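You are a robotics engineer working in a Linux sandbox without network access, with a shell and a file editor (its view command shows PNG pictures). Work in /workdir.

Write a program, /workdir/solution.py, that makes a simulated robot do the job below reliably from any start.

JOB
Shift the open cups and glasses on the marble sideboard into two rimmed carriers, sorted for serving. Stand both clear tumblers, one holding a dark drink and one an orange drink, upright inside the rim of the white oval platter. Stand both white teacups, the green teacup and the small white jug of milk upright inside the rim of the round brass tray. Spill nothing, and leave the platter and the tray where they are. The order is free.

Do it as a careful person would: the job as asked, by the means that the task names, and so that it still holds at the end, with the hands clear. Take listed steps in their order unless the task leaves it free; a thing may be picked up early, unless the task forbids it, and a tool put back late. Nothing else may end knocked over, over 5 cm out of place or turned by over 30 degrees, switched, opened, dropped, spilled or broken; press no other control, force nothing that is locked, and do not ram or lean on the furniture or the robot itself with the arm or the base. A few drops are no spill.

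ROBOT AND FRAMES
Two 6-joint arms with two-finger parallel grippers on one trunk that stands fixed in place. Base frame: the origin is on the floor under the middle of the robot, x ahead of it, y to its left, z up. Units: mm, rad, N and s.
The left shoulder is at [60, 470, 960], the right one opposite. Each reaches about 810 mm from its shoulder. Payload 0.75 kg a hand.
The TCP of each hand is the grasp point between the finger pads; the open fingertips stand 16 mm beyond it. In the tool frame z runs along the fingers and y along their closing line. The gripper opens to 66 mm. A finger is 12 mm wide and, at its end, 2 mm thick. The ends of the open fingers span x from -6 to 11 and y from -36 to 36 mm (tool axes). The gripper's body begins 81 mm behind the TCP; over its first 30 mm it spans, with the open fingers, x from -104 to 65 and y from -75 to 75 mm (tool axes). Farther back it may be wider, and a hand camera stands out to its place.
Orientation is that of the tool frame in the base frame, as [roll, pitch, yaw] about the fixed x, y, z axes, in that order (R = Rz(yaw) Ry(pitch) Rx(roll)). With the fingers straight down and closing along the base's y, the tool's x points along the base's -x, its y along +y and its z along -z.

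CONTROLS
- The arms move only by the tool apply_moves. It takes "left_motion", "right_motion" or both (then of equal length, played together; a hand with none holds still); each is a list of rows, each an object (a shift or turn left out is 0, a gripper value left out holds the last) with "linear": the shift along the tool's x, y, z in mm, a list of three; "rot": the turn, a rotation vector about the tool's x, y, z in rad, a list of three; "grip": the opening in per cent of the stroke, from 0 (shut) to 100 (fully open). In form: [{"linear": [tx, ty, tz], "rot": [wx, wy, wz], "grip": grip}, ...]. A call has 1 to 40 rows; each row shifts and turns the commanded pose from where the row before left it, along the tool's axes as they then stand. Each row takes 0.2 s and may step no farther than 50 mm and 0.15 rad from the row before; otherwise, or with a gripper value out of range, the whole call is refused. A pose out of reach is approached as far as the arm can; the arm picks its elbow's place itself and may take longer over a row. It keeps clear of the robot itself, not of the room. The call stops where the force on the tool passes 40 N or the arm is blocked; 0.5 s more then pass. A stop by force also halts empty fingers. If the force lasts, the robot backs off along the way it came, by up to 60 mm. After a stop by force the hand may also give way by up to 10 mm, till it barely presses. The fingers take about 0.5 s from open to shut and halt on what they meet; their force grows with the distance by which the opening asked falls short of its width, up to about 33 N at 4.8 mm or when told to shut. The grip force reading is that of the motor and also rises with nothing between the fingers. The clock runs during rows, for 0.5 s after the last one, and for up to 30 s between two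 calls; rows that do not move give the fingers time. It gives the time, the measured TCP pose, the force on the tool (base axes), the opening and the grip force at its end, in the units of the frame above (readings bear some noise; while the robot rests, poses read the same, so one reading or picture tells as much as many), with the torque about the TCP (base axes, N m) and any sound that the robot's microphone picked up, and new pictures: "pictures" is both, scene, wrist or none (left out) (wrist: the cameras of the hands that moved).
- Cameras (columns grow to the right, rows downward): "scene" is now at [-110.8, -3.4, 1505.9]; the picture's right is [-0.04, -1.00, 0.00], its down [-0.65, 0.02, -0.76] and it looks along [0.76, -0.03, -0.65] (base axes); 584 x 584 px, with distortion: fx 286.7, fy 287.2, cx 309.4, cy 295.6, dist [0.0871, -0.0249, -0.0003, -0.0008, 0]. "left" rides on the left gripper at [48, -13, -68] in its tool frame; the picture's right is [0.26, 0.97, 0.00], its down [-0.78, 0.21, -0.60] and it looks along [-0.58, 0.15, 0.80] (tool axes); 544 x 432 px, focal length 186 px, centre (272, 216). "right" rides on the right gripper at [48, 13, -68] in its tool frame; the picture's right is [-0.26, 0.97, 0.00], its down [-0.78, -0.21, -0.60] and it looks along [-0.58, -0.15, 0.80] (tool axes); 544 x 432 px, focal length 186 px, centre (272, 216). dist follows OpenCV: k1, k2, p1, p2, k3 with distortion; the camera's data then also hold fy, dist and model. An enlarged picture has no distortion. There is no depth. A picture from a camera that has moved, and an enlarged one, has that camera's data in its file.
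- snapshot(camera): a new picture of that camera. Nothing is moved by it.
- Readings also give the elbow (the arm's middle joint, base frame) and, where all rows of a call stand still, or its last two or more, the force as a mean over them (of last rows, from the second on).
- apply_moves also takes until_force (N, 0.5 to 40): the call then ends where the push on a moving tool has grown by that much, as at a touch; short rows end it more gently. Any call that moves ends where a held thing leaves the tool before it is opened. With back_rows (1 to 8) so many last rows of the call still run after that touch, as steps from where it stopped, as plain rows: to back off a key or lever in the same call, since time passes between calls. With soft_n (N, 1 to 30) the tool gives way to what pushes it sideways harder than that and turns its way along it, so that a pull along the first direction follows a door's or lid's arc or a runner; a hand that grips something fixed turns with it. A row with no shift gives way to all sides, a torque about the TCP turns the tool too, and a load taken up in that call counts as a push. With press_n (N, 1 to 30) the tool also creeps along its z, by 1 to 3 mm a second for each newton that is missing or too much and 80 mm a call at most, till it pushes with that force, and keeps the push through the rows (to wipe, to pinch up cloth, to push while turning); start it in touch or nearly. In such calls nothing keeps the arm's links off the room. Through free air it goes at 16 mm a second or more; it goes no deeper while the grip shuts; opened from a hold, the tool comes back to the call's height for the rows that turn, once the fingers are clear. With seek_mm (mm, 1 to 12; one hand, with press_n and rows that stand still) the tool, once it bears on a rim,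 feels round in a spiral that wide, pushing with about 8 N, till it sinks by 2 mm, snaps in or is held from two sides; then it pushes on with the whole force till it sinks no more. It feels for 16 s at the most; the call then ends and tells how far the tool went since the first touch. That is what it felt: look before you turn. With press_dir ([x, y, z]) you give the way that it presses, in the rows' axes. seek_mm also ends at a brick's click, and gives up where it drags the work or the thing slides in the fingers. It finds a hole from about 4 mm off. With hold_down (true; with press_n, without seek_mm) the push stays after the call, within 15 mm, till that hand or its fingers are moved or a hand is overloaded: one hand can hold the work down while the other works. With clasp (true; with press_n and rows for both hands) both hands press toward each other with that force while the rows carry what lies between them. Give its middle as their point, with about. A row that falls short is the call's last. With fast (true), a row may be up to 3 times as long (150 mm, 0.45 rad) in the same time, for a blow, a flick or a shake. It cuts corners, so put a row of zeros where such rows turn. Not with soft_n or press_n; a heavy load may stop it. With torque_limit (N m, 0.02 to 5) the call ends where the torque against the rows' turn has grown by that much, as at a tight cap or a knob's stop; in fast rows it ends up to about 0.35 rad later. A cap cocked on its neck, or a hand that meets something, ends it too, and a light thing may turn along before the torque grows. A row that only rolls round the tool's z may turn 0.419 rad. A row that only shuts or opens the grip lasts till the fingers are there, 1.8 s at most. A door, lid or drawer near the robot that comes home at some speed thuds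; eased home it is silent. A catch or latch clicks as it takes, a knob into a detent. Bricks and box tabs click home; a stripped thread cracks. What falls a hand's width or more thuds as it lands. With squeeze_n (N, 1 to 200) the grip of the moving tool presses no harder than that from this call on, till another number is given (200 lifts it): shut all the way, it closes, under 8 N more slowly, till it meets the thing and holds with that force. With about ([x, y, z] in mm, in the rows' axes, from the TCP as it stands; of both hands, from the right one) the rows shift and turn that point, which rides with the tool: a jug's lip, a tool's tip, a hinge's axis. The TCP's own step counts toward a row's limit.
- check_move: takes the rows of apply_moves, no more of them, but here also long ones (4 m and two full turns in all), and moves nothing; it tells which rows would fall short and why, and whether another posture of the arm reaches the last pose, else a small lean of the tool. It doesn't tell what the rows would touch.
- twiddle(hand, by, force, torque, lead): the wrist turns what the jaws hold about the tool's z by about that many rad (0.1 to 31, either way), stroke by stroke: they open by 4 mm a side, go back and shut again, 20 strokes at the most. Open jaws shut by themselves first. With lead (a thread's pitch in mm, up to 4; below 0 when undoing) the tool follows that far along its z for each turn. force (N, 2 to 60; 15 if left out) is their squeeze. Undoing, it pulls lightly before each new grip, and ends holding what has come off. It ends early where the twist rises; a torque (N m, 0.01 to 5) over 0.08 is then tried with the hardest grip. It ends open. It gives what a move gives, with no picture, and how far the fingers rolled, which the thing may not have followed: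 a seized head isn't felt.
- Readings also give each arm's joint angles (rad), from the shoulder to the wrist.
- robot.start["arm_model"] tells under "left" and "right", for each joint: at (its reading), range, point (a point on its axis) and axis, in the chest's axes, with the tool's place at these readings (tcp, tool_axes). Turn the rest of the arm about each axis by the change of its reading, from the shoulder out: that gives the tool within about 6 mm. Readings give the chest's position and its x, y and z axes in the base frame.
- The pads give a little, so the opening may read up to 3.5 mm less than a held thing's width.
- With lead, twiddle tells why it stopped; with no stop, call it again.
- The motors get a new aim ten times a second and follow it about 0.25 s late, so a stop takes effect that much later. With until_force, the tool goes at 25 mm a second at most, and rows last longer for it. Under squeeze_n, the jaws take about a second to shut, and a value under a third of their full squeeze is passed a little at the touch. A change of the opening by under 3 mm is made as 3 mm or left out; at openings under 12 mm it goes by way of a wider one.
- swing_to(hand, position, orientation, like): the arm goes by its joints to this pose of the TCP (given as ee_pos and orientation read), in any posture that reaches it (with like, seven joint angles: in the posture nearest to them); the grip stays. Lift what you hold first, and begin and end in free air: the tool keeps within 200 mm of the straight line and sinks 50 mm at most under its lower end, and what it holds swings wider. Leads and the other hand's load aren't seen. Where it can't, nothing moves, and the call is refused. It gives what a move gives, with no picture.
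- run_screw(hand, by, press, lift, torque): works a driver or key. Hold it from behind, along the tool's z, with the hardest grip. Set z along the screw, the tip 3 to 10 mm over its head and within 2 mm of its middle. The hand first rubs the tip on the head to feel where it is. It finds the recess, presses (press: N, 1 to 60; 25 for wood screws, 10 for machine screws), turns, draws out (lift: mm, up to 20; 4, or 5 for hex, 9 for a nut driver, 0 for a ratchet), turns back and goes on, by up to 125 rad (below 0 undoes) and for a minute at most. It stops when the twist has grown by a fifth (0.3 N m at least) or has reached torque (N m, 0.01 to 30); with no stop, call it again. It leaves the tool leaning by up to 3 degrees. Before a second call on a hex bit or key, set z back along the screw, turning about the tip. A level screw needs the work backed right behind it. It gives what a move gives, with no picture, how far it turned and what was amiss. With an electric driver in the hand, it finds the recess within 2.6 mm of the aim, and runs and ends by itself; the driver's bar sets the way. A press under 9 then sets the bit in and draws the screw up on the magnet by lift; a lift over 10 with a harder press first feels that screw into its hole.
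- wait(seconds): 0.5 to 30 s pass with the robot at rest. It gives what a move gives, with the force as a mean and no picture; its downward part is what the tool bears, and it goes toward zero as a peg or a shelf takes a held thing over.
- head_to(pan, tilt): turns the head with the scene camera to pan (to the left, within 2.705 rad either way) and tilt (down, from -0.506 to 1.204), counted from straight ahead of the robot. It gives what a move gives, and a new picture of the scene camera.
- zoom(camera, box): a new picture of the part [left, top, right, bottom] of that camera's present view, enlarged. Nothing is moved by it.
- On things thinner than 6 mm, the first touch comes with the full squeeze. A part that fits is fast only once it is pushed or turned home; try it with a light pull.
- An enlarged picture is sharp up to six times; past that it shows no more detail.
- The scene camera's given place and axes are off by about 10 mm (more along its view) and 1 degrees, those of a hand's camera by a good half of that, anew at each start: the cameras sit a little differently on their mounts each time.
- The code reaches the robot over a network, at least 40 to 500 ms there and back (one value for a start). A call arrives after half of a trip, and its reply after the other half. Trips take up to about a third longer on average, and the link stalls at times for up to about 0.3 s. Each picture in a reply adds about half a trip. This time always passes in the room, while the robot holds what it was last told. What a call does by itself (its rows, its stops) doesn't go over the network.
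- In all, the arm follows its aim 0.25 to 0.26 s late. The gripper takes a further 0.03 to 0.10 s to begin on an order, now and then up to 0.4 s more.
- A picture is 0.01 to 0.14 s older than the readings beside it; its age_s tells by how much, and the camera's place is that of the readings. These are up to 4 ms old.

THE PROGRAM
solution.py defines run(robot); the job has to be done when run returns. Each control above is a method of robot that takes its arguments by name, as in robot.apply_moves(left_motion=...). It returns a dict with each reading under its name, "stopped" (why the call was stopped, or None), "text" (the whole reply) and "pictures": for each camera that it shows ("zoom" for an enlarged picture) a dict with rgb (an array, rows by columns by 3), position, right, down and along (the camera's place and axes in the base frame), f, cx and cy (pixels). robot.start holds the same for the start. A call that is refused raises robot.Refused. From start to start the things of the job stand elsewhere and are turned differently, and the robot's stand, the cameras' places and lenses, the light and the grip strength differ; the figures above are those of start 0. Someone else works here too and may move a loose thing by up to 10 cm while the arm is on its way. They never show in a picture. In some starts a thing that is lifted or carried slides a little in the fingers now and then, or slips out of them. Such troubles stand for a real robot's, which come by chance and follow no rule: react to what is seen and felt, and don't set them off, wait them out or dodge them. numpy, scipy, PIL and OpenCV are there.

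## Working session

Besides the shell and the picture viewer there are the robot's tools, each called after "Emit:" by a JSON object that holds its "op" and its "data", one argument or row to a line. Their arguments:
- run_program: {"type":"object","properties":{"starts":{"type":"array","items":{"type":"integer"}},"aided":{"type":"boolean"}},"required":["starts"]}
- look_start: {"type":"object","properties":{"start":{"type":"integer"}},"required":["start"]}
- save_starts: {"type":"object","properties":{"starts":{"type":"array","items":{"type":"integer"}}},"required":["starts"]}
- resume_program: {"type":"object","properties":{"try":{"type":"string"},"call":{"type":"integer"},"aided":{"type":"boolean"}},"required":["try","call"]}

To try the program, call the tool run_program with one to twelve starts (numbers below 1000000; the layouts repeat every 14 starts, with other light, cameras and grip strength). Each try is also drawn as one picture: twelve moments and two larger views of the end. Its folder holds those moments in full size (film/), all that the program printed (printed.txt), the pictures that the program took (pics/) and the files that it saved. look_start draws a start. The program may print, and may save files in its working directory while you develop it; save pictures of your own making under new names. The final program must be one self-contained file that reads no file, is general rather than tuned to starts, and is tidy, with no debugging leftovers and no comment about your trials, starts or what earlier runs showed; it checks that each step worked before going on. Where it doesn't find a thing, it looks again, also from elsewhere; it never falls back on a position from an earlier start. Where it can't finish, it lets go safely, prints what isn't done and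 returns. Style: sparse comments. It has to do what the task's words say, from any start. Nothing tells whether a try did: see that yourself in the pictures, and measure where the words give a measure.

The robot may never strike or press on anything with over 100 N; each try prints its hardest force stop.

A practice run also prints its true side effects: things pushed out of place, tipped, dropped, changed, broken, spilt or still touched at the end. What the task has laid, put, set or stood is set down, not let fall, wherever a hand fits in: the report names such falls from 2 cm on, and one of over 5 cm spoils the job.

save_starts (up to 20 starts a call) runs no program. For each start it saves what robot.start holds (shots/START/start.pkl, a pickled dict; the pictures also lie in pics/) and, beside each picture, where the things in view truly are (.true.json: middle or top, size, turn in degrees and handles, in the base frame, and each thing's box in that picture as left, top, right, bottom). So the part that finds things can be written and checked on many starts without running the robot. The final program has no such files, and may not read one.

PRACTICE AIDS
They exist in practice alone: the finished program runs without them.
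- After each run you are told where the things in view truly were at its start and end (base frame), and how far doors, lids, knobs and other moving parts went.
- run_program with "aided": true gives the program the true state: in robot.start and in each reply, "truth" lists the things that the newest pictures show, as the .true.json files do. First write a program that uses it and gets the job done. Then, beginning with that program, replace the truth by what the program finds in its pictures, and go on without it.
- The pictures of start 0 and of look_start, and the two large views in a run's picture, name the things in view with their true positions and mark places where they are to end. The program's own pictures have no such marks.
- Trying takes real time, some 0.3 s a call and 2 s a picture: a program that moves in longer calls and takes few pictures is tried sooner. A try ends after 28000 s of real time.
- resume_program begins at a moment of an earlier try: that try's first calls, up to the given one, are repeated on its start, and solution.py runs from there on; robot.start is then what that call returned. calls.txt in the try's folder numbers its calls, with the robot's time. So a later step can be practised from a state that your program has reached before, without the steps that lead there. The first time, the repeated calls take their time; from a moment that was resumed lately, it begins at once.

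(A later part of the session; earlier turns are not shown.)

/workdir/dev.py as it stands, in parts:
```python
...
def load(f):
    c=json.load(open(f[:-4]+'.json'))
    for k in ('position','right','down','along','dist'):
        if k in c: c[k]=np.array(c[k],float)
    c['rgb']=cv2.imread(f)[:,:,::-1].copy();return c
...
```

```bash
cd /workdir && cat src/b_vision.py; cat build.sh lg.sh; ls runs | tail -20
```

```text
# ---------------------------------------------------------------- shapes

def distance_field(inside):
    body = inside(*np.mgrid[0:330.0, -30:600.0])
    return (distance_transform_edt(~body) - distance_transform_edt(body)).astype(np.float32)


def look_up(field, r, z):
    return field[r.clip(0, len(field) - 1).astype(int), (z + 30.5).clip(0, field.shape[1] - 1).astype(int)]


def joined(parts):
    return tuple(np.concatenate(v) for v in zip(*parts))


class Solid:
    """A body turned about z, given by (height, radius) pairs from its foot up."""

    berth, span = 14.0, 180.0

    def __init__(self, name, wall):
        z, r = np.array(wall, float).T
        self.name, self.wall = name, PchipInterpolator(z, r)
        self.height, self.radius, self.foot = z[-1], r.max(), r[0]
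        self.field = distance_field(lambda r, z: (z <= self.height) & (r <= self.wall(z.clip(0, self.height))))

    def distance(self, P):
        return look_up(self.field, np.hypot(P[..., 0], P[..., 1]), P[..., 2])

    def depth(self, P, eye):
        """How deep each sight line from the eye through P runs into the body, and where along it."""
        z = np.linspace(0, self.height, 40)
        t = (z - P[:, 2:]) / (eye[2] - P[:, 2:] + 1e-6)
        xy = P[:, None, :2] + t[..., None] * (eye[:2] - P[:, None, :2])
        return self.wall(z) - np.hypot(xy[..., 0], xy[..., 1]), t


class Vessel(Solid):
    """It has a rounded lip, perhaps a spout towards -x and a handle towards +x."""

    berth, span = 8.0, 80.0

    def __init__(self, name, wall, lip, pinch, spout=(0, 0), handle=None, inner=()):
        super().__init__(name, wall)
        self.spout, self.inner, self.handle = spout, inner, None
        self.lip_r, self.lip_z, self.lip_half = lip
        self.pinch_depth, self.pinch_lean = pinch
        z, a = np.linspace(0, self.height, 5)[:, None], np.arange(12) * np.pi / 6
        self.skin = polar(self.wall(z), a, z).reshape(-1, 3)
        if handle:
            knots, self.handle_half = handle
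            u, z = np.array(knots, float).T
            self.handle = CubicSpline(np.linspace(0, 1, len(u)), np.c_[u, 0 * u, z])
            self.loop = self.handle(np.linspace(0.2, 0.8, 4))
            self.skin = np.r_[self.skin, self.loop + [self.handle_half, 0, 0]]

    def distance(self, P):
        body = super().distance(P)
        if self.handle is None:
            return body
        return np.minimum(body, np.linalg.norm(P[..., None, :] - self.loop, axis=-1).min(-1) - self.handle_half - 2)

    def lip(self, a):
        bulge = np.exp(-(wrap(a - np.pi) / 0.5) ** 2)
        return polar(self.lip_r + self.spout[0] * bulge, a, self.lip_z + self.spout[1] * bulge)

    def hidden(self, P, eye, margin):
        depth, t = self.depth(P, eye)
        return ((t > 0) & (t < 1) & (depth > margin)).any(1)

    def lip_edges(self, eye):
        a = np.arange(0, 2 * np.pi, 4.5 / self.lip_r)
        P, T = self.lip(a), unit(self.lip(a + 0.01) - self.lip(a - 0.01))
        n = unit(np.cross(T, P - eye))
        n = np.r_[n, -n]
        keep = n[:, 2] > (-2 if self.inner else -0.3)
        return (np.r_[P, P] + self.lip_half * n)[keep], np.r_[T, T][keep]

    def wall_edges(self, eye):
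        facing, far = np.arctan2(eye[1], eye[0]), np.hypot(eye[0], eye[1]) + 1e-6
        z = np.arange(1, self.height - (16 if self.spout[0] else 4), 0.1)
        r, slope = self.wall(z), self.wall(z, 1)
        cos = (r + slope * (eye[2] - z)) / far
        z, r, slope, cos = (v[np.abs(cos) < 1] for v in (z, r, slope, cos))
        a = facing + np.linspace(-1.3, 1.3, int(self.foot * 0.7))
        P, T = [polar(self.foot, a, 0.5)], [polar(1, a + np.pi / 2)]
        for side in (-1, 1) if len(z) else ():
            a = facing + side * np.arccos(cos)
            Q = polar(r, a, z)
            along = np.r_[0, np.linalg.norm(np.diff(Q, axis=0), axis=1).cumsum()]
            pick = np.unique(along // 3.5, return_index=True)[1]
            P.append(Q[pick])
            T.append(unit(np.cross(polar(1, a, -slope), Q - eye))[pick])
        P, T = np.concatenate(P), np.concatenate(T)
        keep = ~self.hidden(P, eye, 0.5)
        return P[keep], T[keep]

    def drink_edges(self, eye):
        r, low, high = self.inner
        facing, cos = np.arctan2(eye[1], eye[0]), min(1, r / np.hypot(eye[0], eye[1]))
        z = np.arange(low, high, 4.0)
        P = np.concatenate([polar(r, facing + side * np.arccos(cos), z) for side in (-1, 1)])
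        return P, np.tile(UP, (len(P), 1))

    def handle_edges(self, eye):
        t = np.linspace(0, 1, int(self.handle(0.5)[0] / 3))
        C, T = self.handle(t), unit(self.handle(t, 1))
        n = self.handle_half * unit(np.cross(T, C - eye))
        P, T = np.r_[C + n, C - n], np.r_[T, T]
        keep = ~self.hidden(P, eye, -1) & (np.hypot(P[:, 0], P[:, 1]) > self.wall(P[:, 2]) + 3)
        return P[keep], T[keep]

    def body_edges(self, eye):
        return joined([self.lip_edges(eye), self.wall_edges(eye)] + ([self.drink_edges(eye)] if self.inner else []))

    def edges(self, eye):
        return joined([self.body_edges(eye)] + ([] if self.handle is None else [self.handle_edges(eye)]))


class Carrier:
    """An oval dish; flat is the share of its width that its level floor takes up."""

    berth, span = 0.0, 180.0

    def __init__(self, name, axes, height, floor, flat):
        self.name, self.axes, self.height, self.floor, self.flat = name, np.array(axes), height, floor, flat
        r_rim = min(axes)
        self.field = distance_field(
            lambda r, z: (r <= r_rim + 1) & (z <= np.interp(r, [flat * r_rim, r_rim], [floor, height])))

    def share(self, P):
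        return np.linalg.norm(P[..., :2] / self.axes, axis=-1)

    def distance(self, P):
        return look_up(self.field, self.share(P) * self.axes.min(), P[..., 2])

    def edges(self, eye):
        a = np.linspace(0, 2 * np.pi, 160, endpoint=False)
        scale = np.r_[self.axes, 1]
        return polar(1, a, self.height - 0.8) * scale, unit(polar(1, a + np.pi / 2) * scale)


CUP = Vessel('teacup',
             [(0, 21.7), (4, 21.5), (7, 24.4), (12, 29), (20, 34.7), (30, 39.4), (45, 41.6), (62, 43.3)],
             (41.9, 61, 1.1), (18, 5 * DEG),
             handle=([(43, 48.5), (54.8, 52.9), (63.5, 44), (61.5, 32.3), (49.2, 24), (36.9, 19.5)], 4.4))
JUG = Vessel('milk jug',
             [(0, 26.8), (4, 29), (10, 30.8), (20, 34.1), (32, 37.2), (45, 36.5), (60, 32.9), (75, 30.1),
              (86, 29.4), (99, 30.4)],
             (28.9, 98.2, 1.1), (18, 3 * DEG), spout=(5, 1),
             handle=([(24, 84.5), (41.6, 87.4), (63, 80.9), (72, 61.9), (63.9, 44.3), (52, 32.8),
                      (36.3, 25.6)], 5.4))
TUMBLER = Vessel('tumbler', [(0, 34.9), (4, 35.2), (92, 39.7)], (38.7, 91.1, 1.2), (22, 3 * DEG),
                 inner=(33.3, 14, 36))
TRAY = Carrier('brass tray', (163.6, 163.6), 25, 3, 0.85)
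PLATTER = Carrier('platter', (180.0, 124.2), 27.7, 6, 0.53)
WIDE_URN = Solid('wide urn', [(0, 54), (12, 52), (30, 22), (88, 16), (100, 48), (123, 85), (148, 99), (236, 100),
                              (245, 150), (280, 173), (340, 179), (400, 155), (460, 95), (480, 20)])
TALL_URN = Solid('tall urn', [(0, 53), (14, 51), (30, 22), (85, 15), (97, 45), (120, 76), (145, 86), (246, 88),
                              (255, 115), (290, 138), (350, 146), (420, 137), (480, 98), (510, 20)])
WANTED = {TUMBLER: 2, CUP: 3, JUG: 1}
KILOS = {TUMBLER: 0.36, CUP: 0.21, JUG: 0.33}
CARRIER_OF = {TUMBLER: PLATTER, CUP: TRAY, JUG: TRAY}


# ---------------------------------------------------------------- pictures

class View:
    """An undistorted picture with its camera and a map of its oriented edges."""

    def __init__(self, picture, eye=None, axes=None):
        self.rgb = picture['rgb']
        self.eye = np.array(picture['position'], float) if eye is None else eye
        self.axes = camera_axes(picture) if axes is None else axes
        self.f, self.centre = picture['f'], np.array([picture['cx'], picture['cy']]) - 0.5
        self.free = np.ones(self.rgb.shape[:2], np.uint8)
        self.log = np.log(self.rgb.astype(np.float32) + 25)
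        self.field, self.floor = edge_field(self.log, 1.2)

    def project(self, P):
        d = (P - self.eye) @ self.axes
        return self.centre + self.f * d[..., :2] / np.maximum(d[..., 2:], 1.0)

    def scale(self, p):
        return self.f / max((p - self.eye) @ self.axes[:, 2], 20.0)

    def shows(self, uv):
        return self.sample(self.free, uv, 0) > 0

    @staticmethod
    def sample(image, uv, order=1):
        return map_coordinates(image, [uv[..., 1], uv[..., 0]], order=order)

    def trace(self, P, T):
        """Pixels and edge normals of model edges, and which of them are in sight."""
        uv = self.project(P)
        t = unit(self.project(P + 0.1 * T) - uv)
        return uv, np.stack([-t[..., 1], t[..., 0]], -1), self.shows(uv)

    def profile(self, uv, normal, offsets):
        """Edge energy across each model edge, less the energy along it."""
        at = uv[:, None] + offsets[:, None] * normal[:, None]
        cos2, sin2 = normal[:, :1] ** 2 - normal[:, 1:] ** 2, 2 * normal[:, :1] * normal[:, 1:]
        a, b, total = (self.sample(channel, at) for channel in self.field)
        return (4 * (a * cos2 + b * sin2) - 3 * total).clip(0)

    def nearest_edges(self, uv, normal, reach):
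        offsets = np.arange(-reach - 1, reach + 1.01, 0.5)
        e = self.profile(uv, normal, offsets)
        before, here, after = e[:, :-2], e[:, 1:-1], e[:, 2:]
        strength = here / (here + self.floor) * ((here >= before) & (here > after))
        rank = strength * here ** 0.1 * np.exp(-(offsets[1:-1] / reach) ** 2)
        i, j = np.arange(len(uv)), rank.argmax(1)
        bend = np.maximum(2 * here - before - after, 1e-12)[i, j]
        shift = np.clip(0.25 * (after - before)[i, j] / bend, -0.25, 0.25)
        return offsets[1:-1][j] + shift, strength[i, j]

    def support(self, P, T, slack=1.5):
        """Edge evidence, from 0 to 1, at each model edge point that is in sight."""
        uv, normal, seen = self.trace(P, T)
        offset, strength = self.nearest_edges(uv[seen], normal[seen], 2 * slack)
        return strength * np.exp(-(offset / slack) ** 4 / 2)

    def block(self, middles, radii):
        for p, r in zip(middles, radii):
            cv2.circle(self.free, tuple(int(v) for v in self.project(p).clip(-9999, 9999)), int(r * self.scale(p)), 0, -1)

    def colour(self, P):
        uv = self.project(P)
        uv = uv[self.shows(uv)]
        return np.stack([self.sample(self.rgb[..., k], uv, 0) for k in range(3)], -1).astype(float)

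    def from_above(self, image, z, low, high, step):
        """The picture laid on a level plane: rows along x, columns along y."""
        x, y = np.meshgrid(np.arange(low[0], high[0], step), np.arange(low[1], high[1], step), indexing='ij')
        uv = self.project(np.stack([x, y, np.full_like(x, z)], -1)).astype(np.float32)
        return cv2.remap(image, uv[..., 0], uv[..., 1], cv2.INTER_LINEAR, borderMode=cv2.BORDER_REPLICATE), uv


def camera_axes(picture):
    return Rotation.from_matrix(np.array([picture[k] for k in ('right', 'down', 'along')]).T).as_matrix()


def edge_field(image, sigma):
    image = cv2.GaussianBlur(image, (0, 0), sigma)
    gx, gy = cv2.Sobel(image, cv2.CV_32F, 1, 0) / 8, cv2.Sobel(image, cv2.CV_32F, 0, 1) / 8
    xx, yy, xy = (gx * gx).mean(2), (gy * gy).mean(2), (gx * gy).mean(2)
    return (xx - yy, 2 * xy, xx + yy), float(np.clip(4 * np.percentile(xx + yy, 35), 8e-6, 1e-4))


def ring_places(view, axes, z, low, high, scales, count, yaws=(0.0,)):
    """The likeliest places of a level ring of known size, as (score, middle, yaw)."""
    step, pad = max(axes) / 100 + 0.9, max(scales) * max(axes) + 8
    low, high = np.array(low[:2]) - pad, np.array(high[:2]) + pad
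    blur = max(0.45 * step * view.scale(np.r_[(low + high) / 2, z]), 0.5)
    flat, uv = view.from_above(cv2.GaussianBlur(view.log, (0, 0), blur), z, low, high, step)
    (a, b, total), floor = edge_field(flat, 0.7)
    weight = view.shows(uv) / (total + 2 * floor)
    a, b = (cv2.GaussianBlur((v * weight).astype(np.float32), (0, 0), 0.9) for v in (a, b))
    half, t = int(pad / step), np.linspace(0, 2 * np.pi, 720, endpoint=False)
    tries = [(s, yaw) for s in scales for yaw in yaws]
    maps = []
    for s, yaw in tries:
        cell = np.round(polar(s, t) * np.r_[axes, 0] @ about(2, yaw).T / step).astype(int) + half
        normal = np.arctan2(np.sin(t) * axes[0], np.cos(t) * axes[1]) + yaw
        score = 0
        for field, value in ((a, -np.cos(2 * normal)), (b, np.sin(2 * normal))):
            kernel = np.zeros((2 * half + 1,) * 2, np.float32)
            np.add.at(kernel, (cell[:, 0], cell[:, 1]), value / len(t))
            score = score + cv2.filter2D(field, -1, kernel)
        maps.append(score[half:-half, half:-half])
    best, which = np.max(maps, 0), np.argmax(maps, 0)
    peaks = np.argwhere(best == maximum_filter(best, int(10 / step) * 2 + 1))
    places = []
    for i, j in sorted(peaks, key=lambda ij: -best[tuple(ij)])[:count]:
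        s, yaw = tries[which[i, j]]
        on_plane = np.r_[low + step * (np.array([i, j]) + half), z]
        places.append((float(best[i, j]), view.eye + (on_plane - view.eye) / s, yaw))
    return places


def placed_edges(view, edges, p, R):
    P, T = edges(R.T @ (view.eye - p))
    return P @ R.T + p, T @ R.T


def fit_pose(view, edges, p, R, spread, reaches, pivot=0.0, upright=None):
    """Draw model edges onto the picture's edges. spread: how far each of six freedoms may stray."""
    stiff = 1 / np.asarray(spread, float) ** 2
    start, start_R = p + pivot * R[:, 2], R if upright is None else upright
    for reach in reaches:
        middle = p + pivot * R[:, 2]
        reach = max(reach * view.scale(middle), 1.5)
        P, T = placed_edges(view, edges, p, R)
        uv, normal, seen = view.trace(P, T)
        if seen.sum() < 12:
            break
        P, uv, normal = P[seen], uv[seen], normal[seen]
        offset, strength = view.nearest_edges(uv, normal, reach)
        g = np.stack([((view.project(P + 0.01 * e) - uv) * normal).sum(1) / 0.01 for e in np.eye(3)], 1)
        J = np.c_[g, np.cross(P - middle, g)]
        strayed = np.r_[middle - start, rotvec(R @ start_R.T)]
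        step = np.zeros(6)
        for _ in range(4):
            w = strength / (1 + ((offset - J @ step) / (0.4 * reach)) ** 2) ** 2 / (0.7 * reach) ** 2
            step = np.linalg.solve(J.T @ (J * w[:, None]) + np.diag(stiff), J.T @ (w * offset) - stiff * strayed)
        R = turn(step[3:]) @ R
        p = middle + step[:3] - pivot * R[:, 2]
    return p, R


def handle_votes(view, shape, p, R):
    """For each heading, how well the picture bears out a handle (and spout) there; 0 where it is hidden."""
    votes = []
    slack = max(1.5, 1.2 * view.scale(p))
    for yaw in HEADINGS:
        Q = R @ about(2, yaw - heading(R))
        vote = (view.support(*placed_edges(view, shape.handle_edges, p, Q), slack) - 0.3).sum()
        if shape.spout[0]:
            vote += 0.5 * view.support(*placed_edges(view, shape.lip_edges, p, Q), slack).sum()
        votes.append(vote)
    return np.array(votes)
#!/bin/bash
S="src/a_head.py src/b_vision.py src/c_arm.py src/d_hand.py src/e_survey.py src/f_plan.py src/g_shift.py"
if [ "$1" = final ]; then cat $S | grep -v '#dbg$' > solution.py; else cat $S src/z_debug.py "$@" > solution.py; fi
python3 -m py_compile solution.py && wc -l solution.py
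#!/bin/bash
# lg.sh run pattern before after
sed 's/np.float64//g; s/array//g; s/  */ /g; s/\[ /[/g' runs/$1/log.txt | sed -E 's/ q \[.*way \[[^]]*\]//' | grep -B$3 -A$4 -E "$2" | cut -c1-${5:-200}
008_start15
008_start16
008_start17
008_start18
008_start19
008_start20
008_start22
008_start23
008_start24
008_start25
008_start27
009_start3
010_start3
011_start30
011_start32
011_start33
011_start34
011_start36
011_start40
011_start42
```

```bash
cd /workdir && ls runs/011_start40 runs/011_start40/pics | head -40; sed -n 80,100p runs/011_start40/calls.txt | cut -c1-400; ./lg.sh 011_start40 TROUBLE 14 3 260
```

```text
runs/011_start40:
calls.txt
film
film.png
log.txt
pics
printed.txt
solution.py

runs/011_start40/pics:
000_left.json
000_left.png
000_right.json
000_right.png
000_scene.json
000_scene.png
009_scene.json
009_scene.png
010_zoom.json
010_zoom.png
011_scene.json
011_scene.png
012_zoom.json
012_zoom.png
013_scene.json
013_scene.png
014_zoom.json
014_zoom.png
015_scene.json
015_scene.png
016_zoom.json
016_zoom.png
017_zoom.json
017_zoom.png
018_scene.json
018_scene.png
019_zoom.json
019_zoom.png
020_zoom.json
020_zoom.png
80 133.8 s head_to
81 134.0 s zoom
82 134.2 s zoom
83 134.5 s zoom
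84 136.5 s apply_moves
85 136.5 s snapshot
86 138.7 s apply_moves
87 138.7 s snapshot
88 139.9 s apply_moves
89 141.5 s apply_moves
90 141.5 s snapshot
91 141.8 s snapshot
92 145.2 s apply_moves
93 146.0 s swing_to
94 147.4 s apply_moves
95 153.1 s apply_moves
96 154.5 s head_to
97 154.6 s zoom
98 154.9 s zoom
99 156.4 s head_to
100 156.6 s zoom
follow right 0.00 miss [-0.7 0. 0.7] F [-9.8, -1.6, -8.2] 128.10
hover 0.76 off [-9.8 -2. -1.5] vs expected [-9.8 -2. -1.5] lean [1.9 -0.2 -0. ]
check brass tray [-0.1 -0. 1.2] 0.90
check platter [0.8 0. -1. ] 0.94
check tumbler [1.1 -0.7 -0.3] [9.4 6.7]
check tumbler [1.3 -0.9 -0. ] [8.4 8.3]
follow right 0.00 miss [-0.4 -0.9 1.6] F [0.1, 2.1, 8.7] 136.50
sight [7.4 9. ] [-0.7 -0.7 1.7] [0.3 0.3 -0. ]
follow right 0.00 miss [-0.2 -0.1 0.6] F [1.3, 1.0, 9.2] 138.70
sight [7.4 8.8] [0.8 -1.2 0.2] [0.1 -0.5 -0. ]
miss [0. -1.2 0.5]
shut 5.70 33.20
follow right 0.36 miss [0.1 -1. -2.1] F [3.2, 1.3, -14.0] 141.50
hang 0.71 foot [-0.1 0.9 1.5] rot [1.3 -0.9 -0. ] open 5.70 ('TRUE', ([335., -442., 945.]), 1)
TROUBLE the right arm was stopped: stopped in row 12 (right hand): the held thing left the tool; the commanded pose is now the measured one
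follow right 0.00 miss [0.9 1.8 2.4] F [3.3, 1.0, -5.0] 153.10
SURVEY [('brass tray', [427.0, 101.0, 930.0], 0, 1.0), ('platter', [444.0, -196.0, 930.0], -1, 1.0), ('wide urn', [550.0, 430.0, 930.0], 0, 1.0), ('tall urn', [674.0, -418.0, 930.0], 0, 1.0), ('tumbler', [463.0, -457.0, 930.0], 0, 0.84), ('teacup', [428.0, -57
PLAN right tumbler [381.7 -380.9 930. ] -> [495.2 -197.3 952. ] cost 10.29 tilt 33.12 phi -99.84
```

```bash
cd /workdir && sed -n 196,220p runs/011_start36/calls.txt | cut -c1-300; ./lg.sh 011_start36 TROUBLE 22 3 260; grep -h "^hang" runs/011_*/log.txt | sed 's/np.float64//g; s/array//g; s/  */ /g; s/\[ /[/g' | awk '{print $2}' | sort -n | head -30 | tr '\n' ' '
```

```text
196 357.4 s apply_moves
197 357.8 s snapshot
198 360.1 s apply_moves
199 361.6 s apply_moves
200 363.0 s apply_moves
201 364.4 s apply_moves
202 364.8 s snapshot
203 366.3 s apply_moves
204 367.9 s apply_moves
205 368.3 s snapshot
206 369.9 s snapshot
207 373.3 s apply_moves
208 373.7 s snapshot
209 375.2 s snapshot
210 375.8 s zoom
211 376.6 s snapshot
212 378.7 s apply_moves
213 382.1 s apply_moves
214 383.1 s swing_to
215 385.2 s apply_moves
216 392.7 s apply_moves
217 394.4 s head_to
218 394.9 s zoom
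219 395.5 s zoom
220 397.5 s head_to
check brass tray [0.1 -0.2 0.7] 0.82
check platter [0. -0.1 1. ] 0.85
check tumbler [0.4 0.1 -1.8] [8.6 8. ]
check tumbler [1.9 -1.1 -1.5] [9.3 8. ]
check teacup [-4. -0.7 4. ] [9.5 8.2]
check teacup [0.9 6.2 -0.7] [7.3 8. ]
check teacup [-0.4 0.2 1. ] [6.8 7.3]
follow right 0.00 miss [1.9 -0.4 1.9] F [-7.2, -1.0, 1.9] 357.40
sight [7.6 8.5] [0.2 -0.8 -1.3] [0.1 0.5 0.2]
follow right 0.00 miss [1.1 0.1 1.3] F [1.1, -0.3, 7.2] 360.10
follow right 0.00 miss [1.1 -1.2 -0.2] F [0.2, 1.5, 4.9] 361.60
follow right 0.00 miss [-0.6 -0.5 -1.6] F [-0.9, 0.7, -1.7] 363.00
follow right 0.00 miss [0.5 0.3 -1.6] F [8.7, -4.9, -1.6] 364.40
sight [7.5 7.9] [1.3 -1.1 0.7] [-0.1 -0.6 -0.2]
miss [-1.1 -1.3 -1.6]
shut 6.60 20.10
follow right 0.21 miss [1.2 -1.4 -0.9] F [2.9, -0.9, -11.2] 367.90
hang 0.80 foot [-3.1 6.4 -3.3] rot [4. -0.9 -0.1] open 5.90 ('TRUE', ([455.4, -502.5, 944. ]), 4)
follow right 0.21 miss [1.6 -0.8 1.6] F [-10.1, -4.3, -2.1] 373.30
hang 0.44 foot [-1.5 -1.8 -3.3] rot [-2.6 3.8 0.1] open 2.30 ('TRUE', ([401.5, -353.8, 932. ]), 18)
steer 0.40 seen 0.46 expected [398. -357.1 944.6] err [4.4 1.9 -0. ] lean [0.2 -0. -0.4] ('TRUE', ([401.5, -353.8, 932. ]), 17)
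follow right 0.21 miss [1.7 -1.4 1.7] F [12.5, 2.1, 1.1] 378.70
TROUBLE the right arm was stopped: stopped in row 10 (right hand): the held thing left the tool; the commanded pose is now the measured one
follow right 0.00 miss [-0.5 1.4 3.8] F [4.2, -3.3, -0.1] 392.70
SURVEY [('brass tray', [528.0, 189.0, 930.0], 0, 1.0), ('platter', [548.0, -109.0, 930.0], -2, 1.0), ('wide urn', [656.0, 520.0, 930.0], 0, 1.0), ('tall urn', [772.0, -330.0, 930.0], 0, 1.0), ('tumbler', [602.0, -112.0, 936.0], 0, 0.84), ('tumbler', [526.0, -3
PLAN right teacup [380. -264.8 930. ] -> [487.5 108.8 949. ] cost 15.68 tilt 54.16 phi 160.86
0.44 0.47 0.50 0.51 0.51 0.51 0.53 0.53 0.53 0.54 0.55 0.55 0.56 0.57 0.58 0.58 0.58 0.58 0.59 0.59 0.59 0.59 0.59 0.60 0.61 0.61 0.61 0.61 0.61 0.62 
```

```bash
cd /workdir && ls runs/011_start40/film runs/011_start40/pics | tr '\n' ' ' | cut -c1-2500; cat runs/011_start40/printed.txt; grep -h -E "^(PLAN|shut|hang)" runs/011_start40/log.txt runs/011_start36/log.txt | sed 's/np.float64//g; s/array//g; s/  */ /g; s/\[ /[/g' | cut -c1-170
```

```text
runs/011_start40/film: 00_0s.png 01_35s.png 02_106s.png 03_156s.png 04_218s.png 05_261s.png 06_336s.png 07_381s.png 08_406s.png 09_446s.png 10_513s.png 11_517s.png  runs/011_start40/pics: 000_left.json 000_left.png 000_right.json 000_right.png 000_scene.json 000_scene.png 009_scene.json 009_scene.png 010_zoom.json 010_zoom.png 011_scene.json 011_scene.png 012_zoom.json 012_zoom.png 013_scene.json 013_scene.png 014_zoom.json 014_zoom.png 015_scene.json 015_scene.png 016_zoom.json 016_zoom.png 017_zoom.json 017_zoom.png 018_scene.json 018_scene.png 019_zoom.json 019_zoom.png 020_zoom.json 020_zoom.png 021_scene.json 021_scene.png 022_zoom.json 022_zoom.png 023_zoom.json 023_zoom.png 024_scene.json 024_scene.png 025_zoom.json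 025_zoom.png 026_zoom.json 026_zoom.png 029_left.json 029_left.png 030_scene.json 030_scene.png 031_zoom.json 031_zoom.png 032_zoom.json 032_zoom.png 033_scene.json 033_scene.png 034_zoom.json 034_zoom.png 035_zoom.json 035_zoom.png 037_left.json 037_left.png 039_left.json 039_left.png 043_left.json 043_left.png 044_left.json 044_left.png 047_left.json 047_left.png 048_left.json 048_left.png 049_scene.json 049_scene.png 050_zoom.json 050_zoom.png 051_left.json 051_left.png 053_left.json 053_left.png 054_left.json 054_left.png 055_zoom.json 055_zoom.png 056_left.json 056_left.png 060_left.json 060_left.png 062_left.json 062_left.png 064_left.json 064_left.png 072_zoom.json 072_zoom.png 073_zoom.json 073_zoom.png 074_scene.json 074_scene.png 075_zoom.json 075_zoom.png 076_zoom.json 076_zoom.png 077_scene.json 077_scene.png 078_zoom.json 078_zoom.png 079_zoom.json 079_zoom.png 080_scene.json 080_scene.png 081_zoom.json 081_zoom.png 082_zoom.json 082_zoom.png 085_right.json 085_right.png 086_scene.json 086_scene.png 087_zoom.json 087_zoom.png 088_zoom.json 088_zoom.png 089_scene.json 089_scene.png 090_zoom.json 090_zoom.png 091_zoom.json 091_zoom.png 092_zoom.json 092_zoom.png 094_right.json 094_right.png 096_right.json 096_right.png 100_right.json 100_right.png 101_right.json 101_right.png 107_scene.json 107_scene.png 108_zoom.json 108_zoom.png 109_zoom.json 109_zoom.png 110_scene.json 110_scene.png 111_zoom.json 111_zoom.png 112_zoom.json 112_zoom.png 113_scene.json 113_scene.png 114_zoom.json 114_zoom.png 115_zoom.json 115_zoom.png 116_scene.json 116_scene.png 117_zoom.json 117_zoom.png 118_zoom.json 118_zoom.png 121_right.json 121_right.png 122_scene.json 122_scene.png 123_zoom.json 123_zoom.png 124_zoom.json 124_zoom.png 125_scene.json 
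the right arm was stopped: stopped in row 12 (right hand): the held thing left the tool; the commanded pose is now the measured one
All six vessels stand on their carriers.
PLAN left teacup [311.2 354.3 930. ] -> [517.5 96.7 949. ] cost 9.81 tilt 33.33 phi 98.36
shut 4.30 32.80
hang 0.80 foot [-0.7 -6. -2.4] rot [-2.6 -0.7 -5.9] open 4.00 ('TRUE', ([311.1, 337.3, 944. ]), 4)
hang 0.78 foot [-0.3 -0.3 0.1] rot [-0.5 0. -2.7] open 4.00 ('TRUE', ([397.5, 200.2, 963. ]), 1)
hang 0.67 foot [-0.2 -0.3 0.2] rot [-0.4 0.1 1. ] open 4.00 ('TRUE', ([516.7, 81.9, 947. ]), 1)
PLAN right tumbler [348.8 -432.1 930. ] -> [496.6 -198.4 952. ] cost 9.98 tilt 33.12 phi -89.84
shut 5.70 33.20
hang 0.71 foot [-0.1 0.9 1.5] rot [1.3 -0.9 -0. ] open 5.70 ('TRUE', ([335., -442., 945.]), 1)
PLAN right tumbler [381.7 -380.9 930. ] -> [495.2 -197.3 952. ] cost 10.29 tilt 33.12 phi -99.84
shut 5.30 33.10
hang 0.60 foot [-2.3 0.5 0.7] rot [1.2 -0.3 0. ] open 5.30 ('TRUE', ([367., -389., 945.]), 1)
hang 0.71 foot [-1.4 -1.3 -1.3] rot [-0.8 1.3 -0. ] open 5.30 ('TRUE', ([412., -274., 974.]), 1)
hang 0.70 foot [0.1 0. -0.2] rot [-0. -0. -0.] open 5.30 ('TRUE', ([479., -203., 952.]), 2)
PLAN right teacup [428.1 -573.8 930. ] -> [417.1 11.7 949. ] cost 12.71 tilt 33.33 phi 98.36
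shut 4.40 32.90
hang 0.58 foot [4. -0.2 0.5] rot [0.7 -2.5 -1.8] open 4.20 ('TRUE', ([419.5, -582.9, 943. ]), 3)
hang 0.77 foot [1.4 -0. -2.4] rot [-1.6 -0.5 -1.9] open 4.20 ('TRUE', ([319.4, -442.2, 944. ]), 2)
hang 0.85 foot [-0.2 -0.2 0.6] rot [0.2 -0.1 0.7] open 4.20 ('TRUE', ([337. , -285.8, 976. ]), 1)
hang 0.68 foot [-0.1 0. -0.1] rot [-0.1 0.2 1.3] open 4.20 ('TRUE', ([360.2, -128.9, 975. ]), 2)
hang 0.81 foot [0. 0.1 -0. ] rot [0.2 0.1 0.1] open 4.20 ('TRUE', ([405.7, 2.7, 951. ]), 3)
PLAN left teacup [430. 342.2 930. ] -> [440.6 190. 949. ] cost 15.47 tilt 47.20 phi 80.95
shut 6.00 33.60
hang 0.69 foot [-1.7 -1.8 -2.3] rot [1.2 0.2 0. ] open 5.70 ('TRUE', ([430.1, 326. , 944. ]), 4)
hang 0.80 foot [1.2 -1.6 -0. ] rot [-2.5 -1.4 0.1] open 5.70 ('TRUE', ([440. , 179.9, 946. ]), 3)
PLAN right tumbler [463.2 -456.7 930. ] -> [394.9 -195.5 952. ] cost 35.99 tilt 33.12 phi -109.84
shut 5.90 32.60
hang 0.65 foot [-2.6 1.5 0.9] rot [0.5 0.5 0. ] open 5.90 ('TRUE', ([447., -463., 947.]), 1)
hang 0.61 foot [-0.3 0.1 -0. ] rot [0.1 0.9 -0. ] open 5.90 ('TRUE', ([377., -337., 975.]), 2)
hang 0.56 foot [0. 0.1 -0.1] rot [0.1 0. -0. ] open 5.90 ('TRUE', ([378., -200., 951.]), 2)
PLAN left milk jug [307.1 569.3 930. ] -> [338.7 119.9 949. ] cost 69.86 tilt 33.12 phi 72.40
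shut 6.00 33.50
hang 0.68 foot [1.1 -0.7 1.6] rot [0.4 -1.6 -1.8] open 6.00 ('TRUE', ([306.8, 554.2, 944.5]), 1)
hang 0.61 foot [-0.1 1.2 -0.1] rot [1.6 0.4 0.1] open 6.00 ('TRUE', ([297.4, 391.5, 945.5]), 1)
hang 0.69 foot [-0.1 -0.2 0.1] rot [-0.4 -0.2 1.5] open 6.00 ('TRUE', ([305.6, 238.2, 976.5]), 2)
hang 0.66 foot [0.4 -0.4 0.5] rot [-0.5 -0.2 -0. ] open 6.00 ('TRUE', ([332.1, 109.7, 945.5]), 2)
PLAN left teacup [417.7 433.2 930. ] -> [609.5 148.5 949. ] cost 10.57 tilt 33.33 phi 138.36
shut 4.30 19.80
hang 0.54 foot [-0.9 -2.2 -0.6] rot [-0.7 -1.5 -2. ] open 4.30 ('TRUE', ([409., 427., 943.]), 3)
hang 0.71 foot [-2.2 -0.9 -1.2] rot [-1.1 3.2 -2.9] open 4.30 ('TRUE', ([483.2, 272.6, 958. ]), 3)
hang 0.62 foot [1.5 -2.7 -1.2] rot [-2.1 -1.7 1.8] open 4.30 ('TRUE', ([597.1, 137.9, 945. ]), 4)
PLAN right tumbler [394.9 -340.9 930. ] -> [597.5 -110. 952. ] cost 11.15 tilt 33.12 phi -89.84
shut 6.30 20.50
hang 0.58 foot [-2.7 -0. 0.5] rot [1.3 0.6 0. ] open 6.30 ('TRUE', ([383., -338., 946.]), 1)
hang 0.77 foot [-0. -0.5 1.5] rot [-0.2 -1.2 -0. ] open 6.30 ('TRUE', ([484., -210., 976.]), 2)
hang 0.75 foot [0.6 -0.9 0.2] rot [-0.5 -0.6 0. ] open 6.30 ('TRUE', ([583., -110., 953.]), 1)
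PLAN left teacup [538.7 435.5 930. ] -> [569. 269.1 949. ] cost 17.02 tilt 47.20 phi 90.95
shut 5.90 19.80
hang 0.65 foot [-1.5 -3.3 0.8] rot [-1.8 -0.7 -0.1] open 5.60 ('TRUE', ([529.9, 426. , 945. ]), 3)
hang 0.80 foot [-1.8 0.5 0.2] rot [-0.3 0.5 -0. ] open 5.30 ('TRUE', ([554.6, 265. , 945. ]), 6)
PLAN right teacup [467.4 -508.4 930. ] -> [487.5 108.9 949. ] cost 17.16 tilt 47.20 phi 80.95
shut 6.60 20.10
hang 0.80 foot [-3.1 6.4 -3.3] rot [4. -0.9 -0.1] open 5.90 ('TRUE', ([455.4, -502.5, 944. ]), 4)
hang 0.44 foot [-1.5 -1.8 -3.3] rot [-2.6 3.8 0.1] open 2.30 ('TRUE', ([401.5, -353.8, 932. ]), 18)
PLAN right teacup [380. -264.8 930. ] -> [487.5 108.8 949. ] cost 15.68 tilt 54.16 phi 160.86
shut 7.30 20.20
hang 0.76 foot [-2.3 -1.1 0.6] rot [-1.3 -2.5 -0. ] open 6.60 ('TRUE', ([370.9, -261. , 946. ]), 5)
hang 0.91 foot [-0.7 0.9 0.9] rot [1.4 0.6 0. ] open 6.60 ('TRUE', ([442.5, -149. , 975. ]), 3)
hang 0.89 foot [0.2 -0.6 0.2] rot [-0.7 -0.2 -0. ] open 6.30 ('TRUE', ([483.7, -21.7, 977. ]), 5)
hang 0.75 foot [0.7 -0.7 0.1] rot [-0.8 -1. -0.3] open 6.30 ('TRUE', ([477.2, 113. , 950. ]), 5)
PLAN right tumbler [526.5 -348.5 930. ] -> [497.2 -107.4 952. ] cost 36.44 tilt 33.12 phi -79.84
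shut 4.60 19.90
hang 0.72 foot [0.7 0.1 0.5] rot [0.6 -0.8 -0. ] open 4.60 ('TRUE', ([517., -345., 948.]), 1)
hang 0.78 foot [0.2 -0. 0.1] rot [0. -0.2 0. ] open 4.60 ('TRUE', ([489., -217., 977.]), 0)
hang 0.73 foot [0.1 0.1 0.1] rot [0. -0.1 0. ] open 4.60 ('TRUE', ([481., -108., 954.]), 1)
PLAN left milk jug [516.6 708.9 930. ] -> [450.5 234. 949. ] cost 71.58 tilt 33.12 phi 102.40
shut 5.60 19.90
hang 0.84 foot [-2.4 -1.3 0.1] rot [-0.6 0.2 -0.3] open 5.60 ('TRUE', ([507. , 705.7, 948.5]), 0)
hang 0.83 foot [0.1 0.5 0. ] rot [0.5 -0.1 -0.8] open 5.60 ('TRUE', ([397.1, 567.7, 947.5]), 1)
hang 0.70 foot [-0.1 -0.1 -0.5] rot [0.3 0.4 0.2] open 5.60 ('TRUE', ([398.5, 367.7, 947.5]), 1)
hang 0.77 foot [8.1 -0.6 -1.9] rot [-0.4 -5. 0. ] open 5.00 ('TRUE', ([440.8, 228.8, 949.5]), 5)
```

```bash
cd /workdir && cat mont.py | head -30; python3 - <<'E'
import json,glob
f=sorted(glob.glob('shots/*/pics/*scene*.true.json'))[0]
print(f); d=json.load(open(f))
print(json.dumps(d)[:2500])
E
ls runs/011_start36/pics/*right.png | tr '\n' ' '
```

```text
import sys
from PIL import Image, ImageDraw
def mont(files,out,cols=3,scale=1.0):
    ims=[Image.open(f).convert('RGB') for f in files]
    w=int(max(i.width for i in ims)*scale);h=int(max(i.height for i in ims)*scale)
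    rows=(len(ims)+cols-1)//cols
    W=Image.new('RGB',(w*cols,h*rows))
    for k,i in enumerate(ims):
        if scale!=1: i=i.resize((int(i.width*scale),int(i.height*scale)),Image.LANCZOS)
        ImageDraw.Draw(i).text((3,3),files[k].split('/')[-1],fill=(255,0,255))
        W.paste(i,(w*(k%cols),h*(k//cols)))
    W.save(out)
if __name__=='__main__':
    mont(sys.argv[4:],sys.argv[1],int(sys.argv[2]),float(sys.argv[3]))
shots/0/pics/000_scene.true.json
{"time_s": 0.0, "things": [{"name": "tumbler", "centre": [588.0, -481.0, 976.0], "size": [80.0, 78.0, 92.0], "yaw": 116.0, "tilt": 0, "foot_top_z": [930.0, 1022.0], "box": [439, 253, 478, 292]}, {"name": "platter", "top": [535.0, -210.0, 936.0], "size": [191.0, 132.0], "yaw": 0.0}, {"name": "tumbler", "centre": [389.0, -412.0, 976.0], "size": [80.0, 78.0, 92.0], "yaw": -61.0, "tilt": 0, "foot_top_z": [930.0, 1022.0], "box": [442, 297, 490, 344]}, {"name": "teacup", "centre": [423.0, -550.0, 961.0], "size": [112.0, 86.0, 62.0], "yaw": 83.0, "tilt": 0, "foot_top_z": [930.0, 992.0], "handles": [[430.0, -498.0, 970.0]], "box": [488, 295, 541, 329]}, {"name": "brass tray", "top": [520.0, 90.0, 933.0], "size": [228.0, 228.0], "yaw": -90.0}, {"name": "teacup", "centre": [389.0, 342.0, 961.0], "size": [112.0, 86.0, 62.0], "yaw": 88.0, "tilt": 0, "foot_top_z": [930.0, 992.0], "handles": [[391.0, 394.0, 970.0]], "box": [134, 315, 184, 352]}, {"name": "teacup", "centre": [530.0, 342.0, 961.0], "size": [112.0, 86.0, 62.0], "yaw": 90.0, "tilt": 0, "foot_top_z": [930.0, 992.0], "handles": [[530.0, 394.0, 970.0]], "box": [156, 281, 197, 312]}, {"name": "milk jug", "centre": [435.0, 552.0, 980.0], "size": [115.0, 75.0, 100.0], "yaw": -101.0, "tilt": 0, "foot_top_z": [930.0, 1030.0], "handles": [[424.0, 500.0, 994.0]], "box": [54, 297, 96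, 343]}, {"name": "drawer key", "centre": [365.0, 40.0, 842.0], "handles": [[334.0, 50.0, 842.0]], "moves": "turns", "axis": [-1.0, 0.0, 0.0], "pivot": [365.0, 50.0, 842.0], "now": -0.0, "shut_open": [0.0, 90.0], "box": [281, 367, 284, 382]}, {"name": "brass tray", "centre": [520.0, 90.0, 943.0], "size": [330.0, 330.0, 25.0], "yaw": -90.0, "tilt": 0, "foot_top_z": [930.0, 955.0], "box": [208, 267, 325, 347]}, {"name": "candle drawer ring", "centre": [352.0, -695.0, 832.0], "moves": "turns", "axis": [0.0, 1.0, 0.0], "pivot": [352.0, -695.0, 857.0], "now": 0.0, "shut_open": [0.0, 120.0], "box": [546, 359, 571, 372]}, {"name": "silk daisy", "centre": [547.0, 357.0, 1181.0], "size": [70.0, 124.0, 135.0], "yaw": -90.0, "tilt": 1, "foot_top_z": [1112.0, 1250.0], "box": [110, 197, 156, 236]}, {"name": "silk marigold", "centre": [588.0, 319.0, 1181.0], "size": [110.0, 79.0, 135.0], "yaw": -90.0, "tilt": 1, "foot_top_z": [1112.0, 1250.0], "box": [147, 186, 188, 215]}, {"name": "silk marigold", "centre": [570.0, 344.0, 1212.0], "size": [94.0, 113.0, 197.0], "yaw": -90.0, "tilt": 1, "foot_top_z": [1112.0, 1312.0], "box": [111, 157, 167, 206]}, {"name
runs/011_start36/pics/000_right.png runs/011_start36/pics/093_right.png runs/011_start36/pics/102_right.png runs/011_start36/pics/105_right.png runs/011_start36/pics/109_right.png runs/011_start36/pics/110_right.png runs/011_start36/pics/112_right.png runs/011_start36/pics/113_right.png runs/011_start36/pics/116_right.png runs/011_start36/pics/119_right.png runs/011_start36/pics/120_right.png runs/011_start36/pics/122_right.png runs/011_start36/pics/127_right.png runs/011_start36/pics/129_right.png runs/011_start36/pics/131_right.png runs/011_start36/pics/202_right.png runs/011_start36/pics/216_right.png runs/011_start36/pics/221_right.png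 runs/011_start36/pics/224_right.png runs/011_start36/pics/225_right.png runs/011_start36/pics/228_right.png runs/011_start36/pics/229_right.png runs/011_start36/pics/231_right.png runs/011_start36/pics/252_right.png runs/011_start36/pics/265_right.png runs/011_start36/pics/267_right.png runs/011_start36/pics/271_right.png runs/011_start36/pics/272_right.png runs/011_start36/pics/274_right.png runs/011_start36/pics/275_right.png runs/011_start36/pics/278_right.png runs/011_start36/pics/280_right.png runs/011_start36/pics/281_right.png runs/011_start36/pics/283_right.png runs/011_start36/pics/285_right.png runs/011_start36/pics/286_right.png runs/011_start36/pics/288_right.png runs/011_start36/pics/292_right.png runs/011_start36/pics/294_right.png runs/011_start36/pics/296_right.png runs/011_start36/pics/298_right.png runs/011_start36/pics/318_right.png runs/011_start36/pics/326_right.png runs/011_start36/pics/328_right.png runs/011_start36/pics/332_right.png runs/011_start36/pics/333_right.png runs/011_start36/pics/335_right.png runs/011_start36/pics/336_right.png runs/011_start36/pics/339_right.png runs/011_start36/pics/343_right.png runs/011_start36/pics/344_right.png runs/011_start36/pics/346_right.png runs/011_start36/pics/349_right.png runs/011_start36/pics/351_right.png runs/011_start36/pics/353_right.png runs/011_start36/pics/355_right.png 
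```

```bash
cd /workdir && P=runs/011_start36/pics; python3 mont.py /tmp/m.png 3 0.9 $P/109_right.png $P/112_right.png $P/221_right.png $P/224_right.png $P/228_right.png $P/229_right.png
```

```text
(no output)
```

View /tmp/m.png

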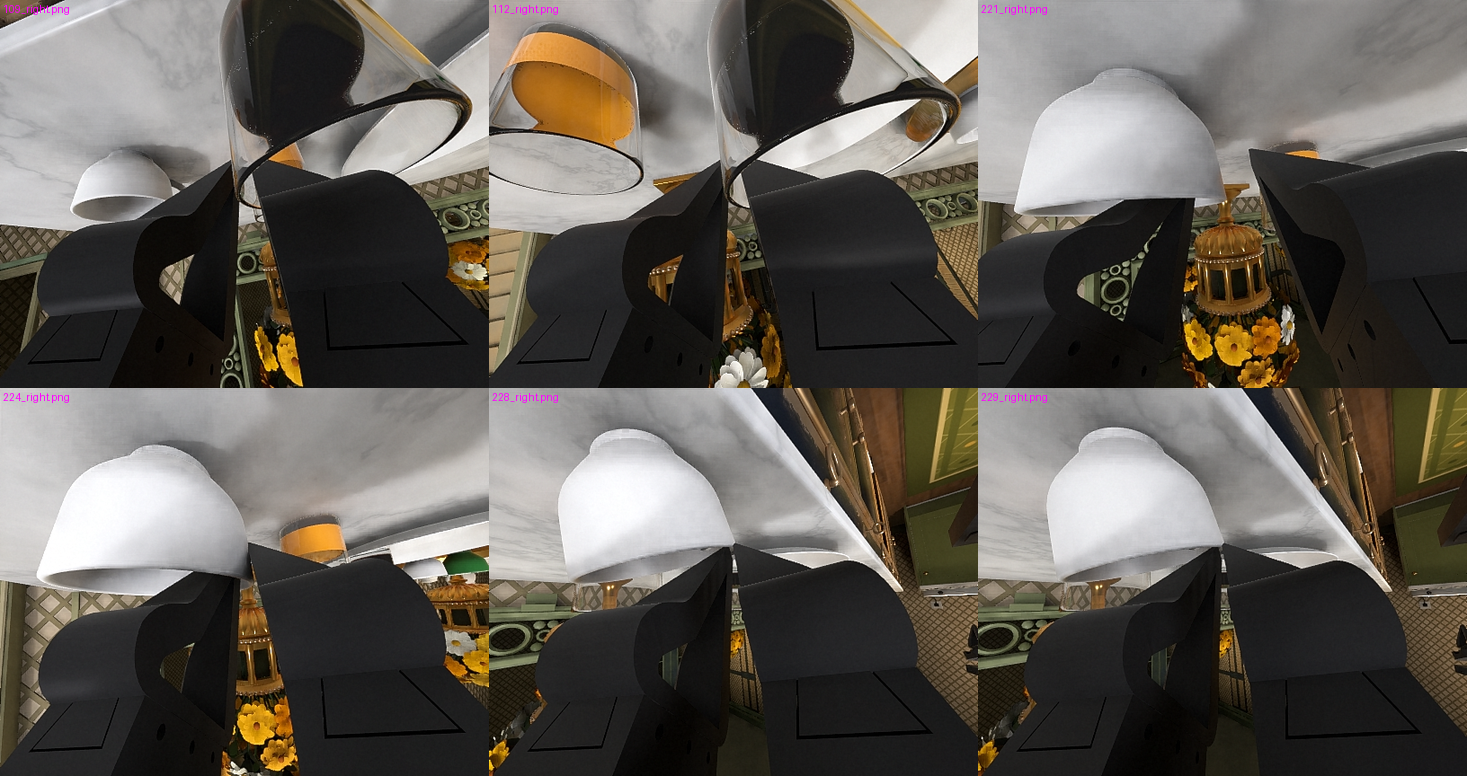

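```bash
cd /workdir && P=runs/011_start36/pics; ls $P/*zoom.png | head -14 | tr '\n' ' '; python3 mont.py /tmp/m.png 3 0.85 $P/019_zoom.png $P/020_zoom.png $P/023_zoom.png $P/025_zoom.png $P/026_zoom.png runs/011_start36/film/11*
```

```text
runs/011_start36/pics/009_zoom.png runs/011_start36/pics/011_zoom.png runs/011_start36/pics/013_zoom.png runs/011_start36/pics/015_zoom.png runs/011_start36/pics/016_zoom.png runs/011_start36/pics/018_zoom.png runs/011_start36/pics/019_zoom.png runs/011_start36/pics/021_zoom.png runs/011_start36/pics/022_zoom.png runs/011_start36/pics/024_zoom.png runs/011_start36/pics/025_zoom.png runs/011_start36/pics/030_zoom.png runs/011_start36/pics/031_zoom.png runs/011_start36/pics/033_zoom.png Traceback (most recent call last):
  File "/workdir/mont.py", line 14, in <module>
    mont(sys.argv[4:],sys.argv[1],int(sys.argv[2]),float(sys.argv[3]))
    ~~~~^^^^^^^^^^^^^^^^^^^^^^^^^^^^^^^^^^^^^^^^^^^^^^^^^^^^^^^^^^^^^^
  File "/workdir/mont.py", line 4, in mont
    ims=[Image.open(f).convert('RGB') for f in files]
         ~~~~~~~~~~^^^
    fp = builtins.open(filename, "rb")
FileNotFoundError: [Errno 2] No such file or directory: 'runs/011_start36/pics/020_zoom.png'
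```

View /tmp/m.png

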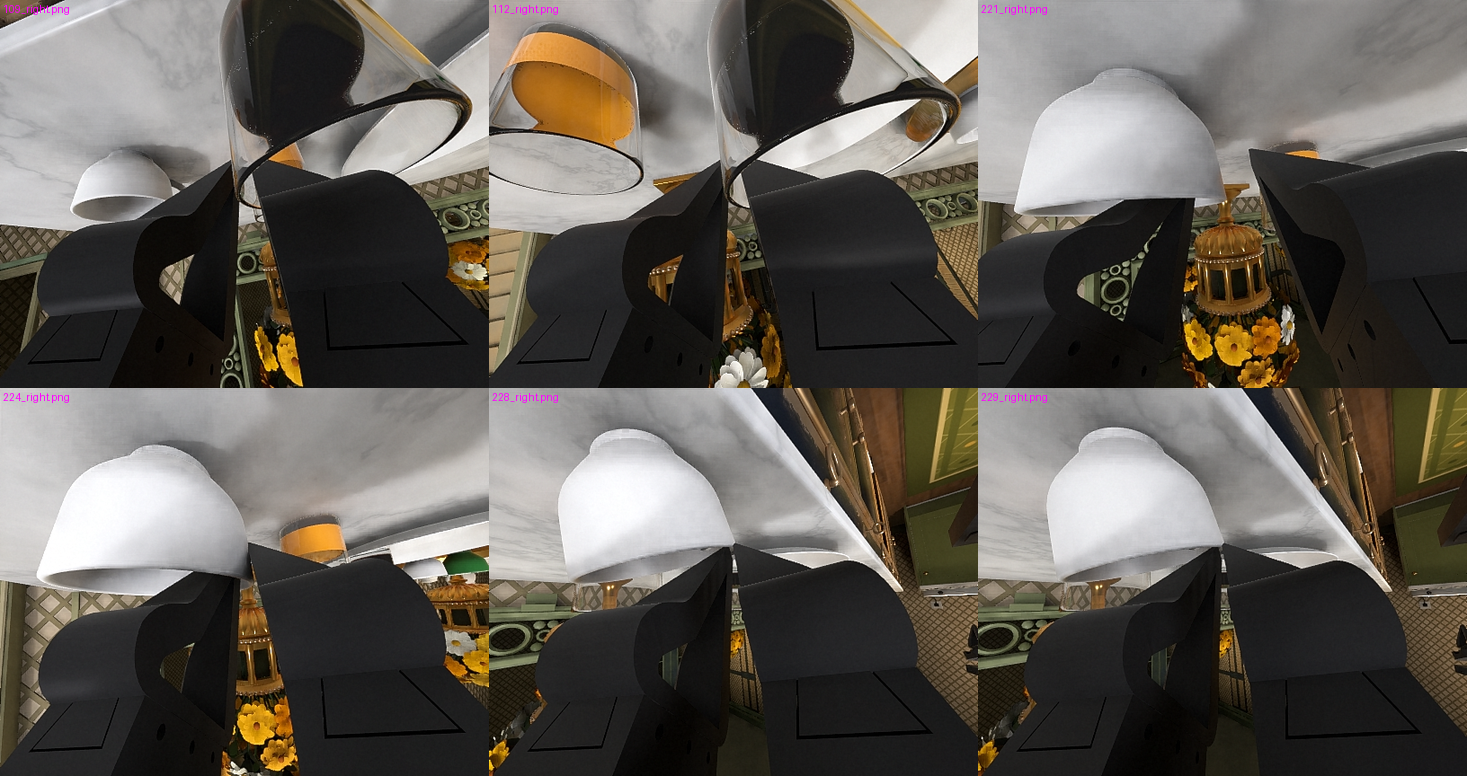

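```bash
cd /workdir && P=runs/011_start36/pics; python3 mont.py /tmp/m.png 3 0.75 $P/019_zoom.png $P/024_zoom.png $P/025_zoom.png
```

```text
(no output)
```

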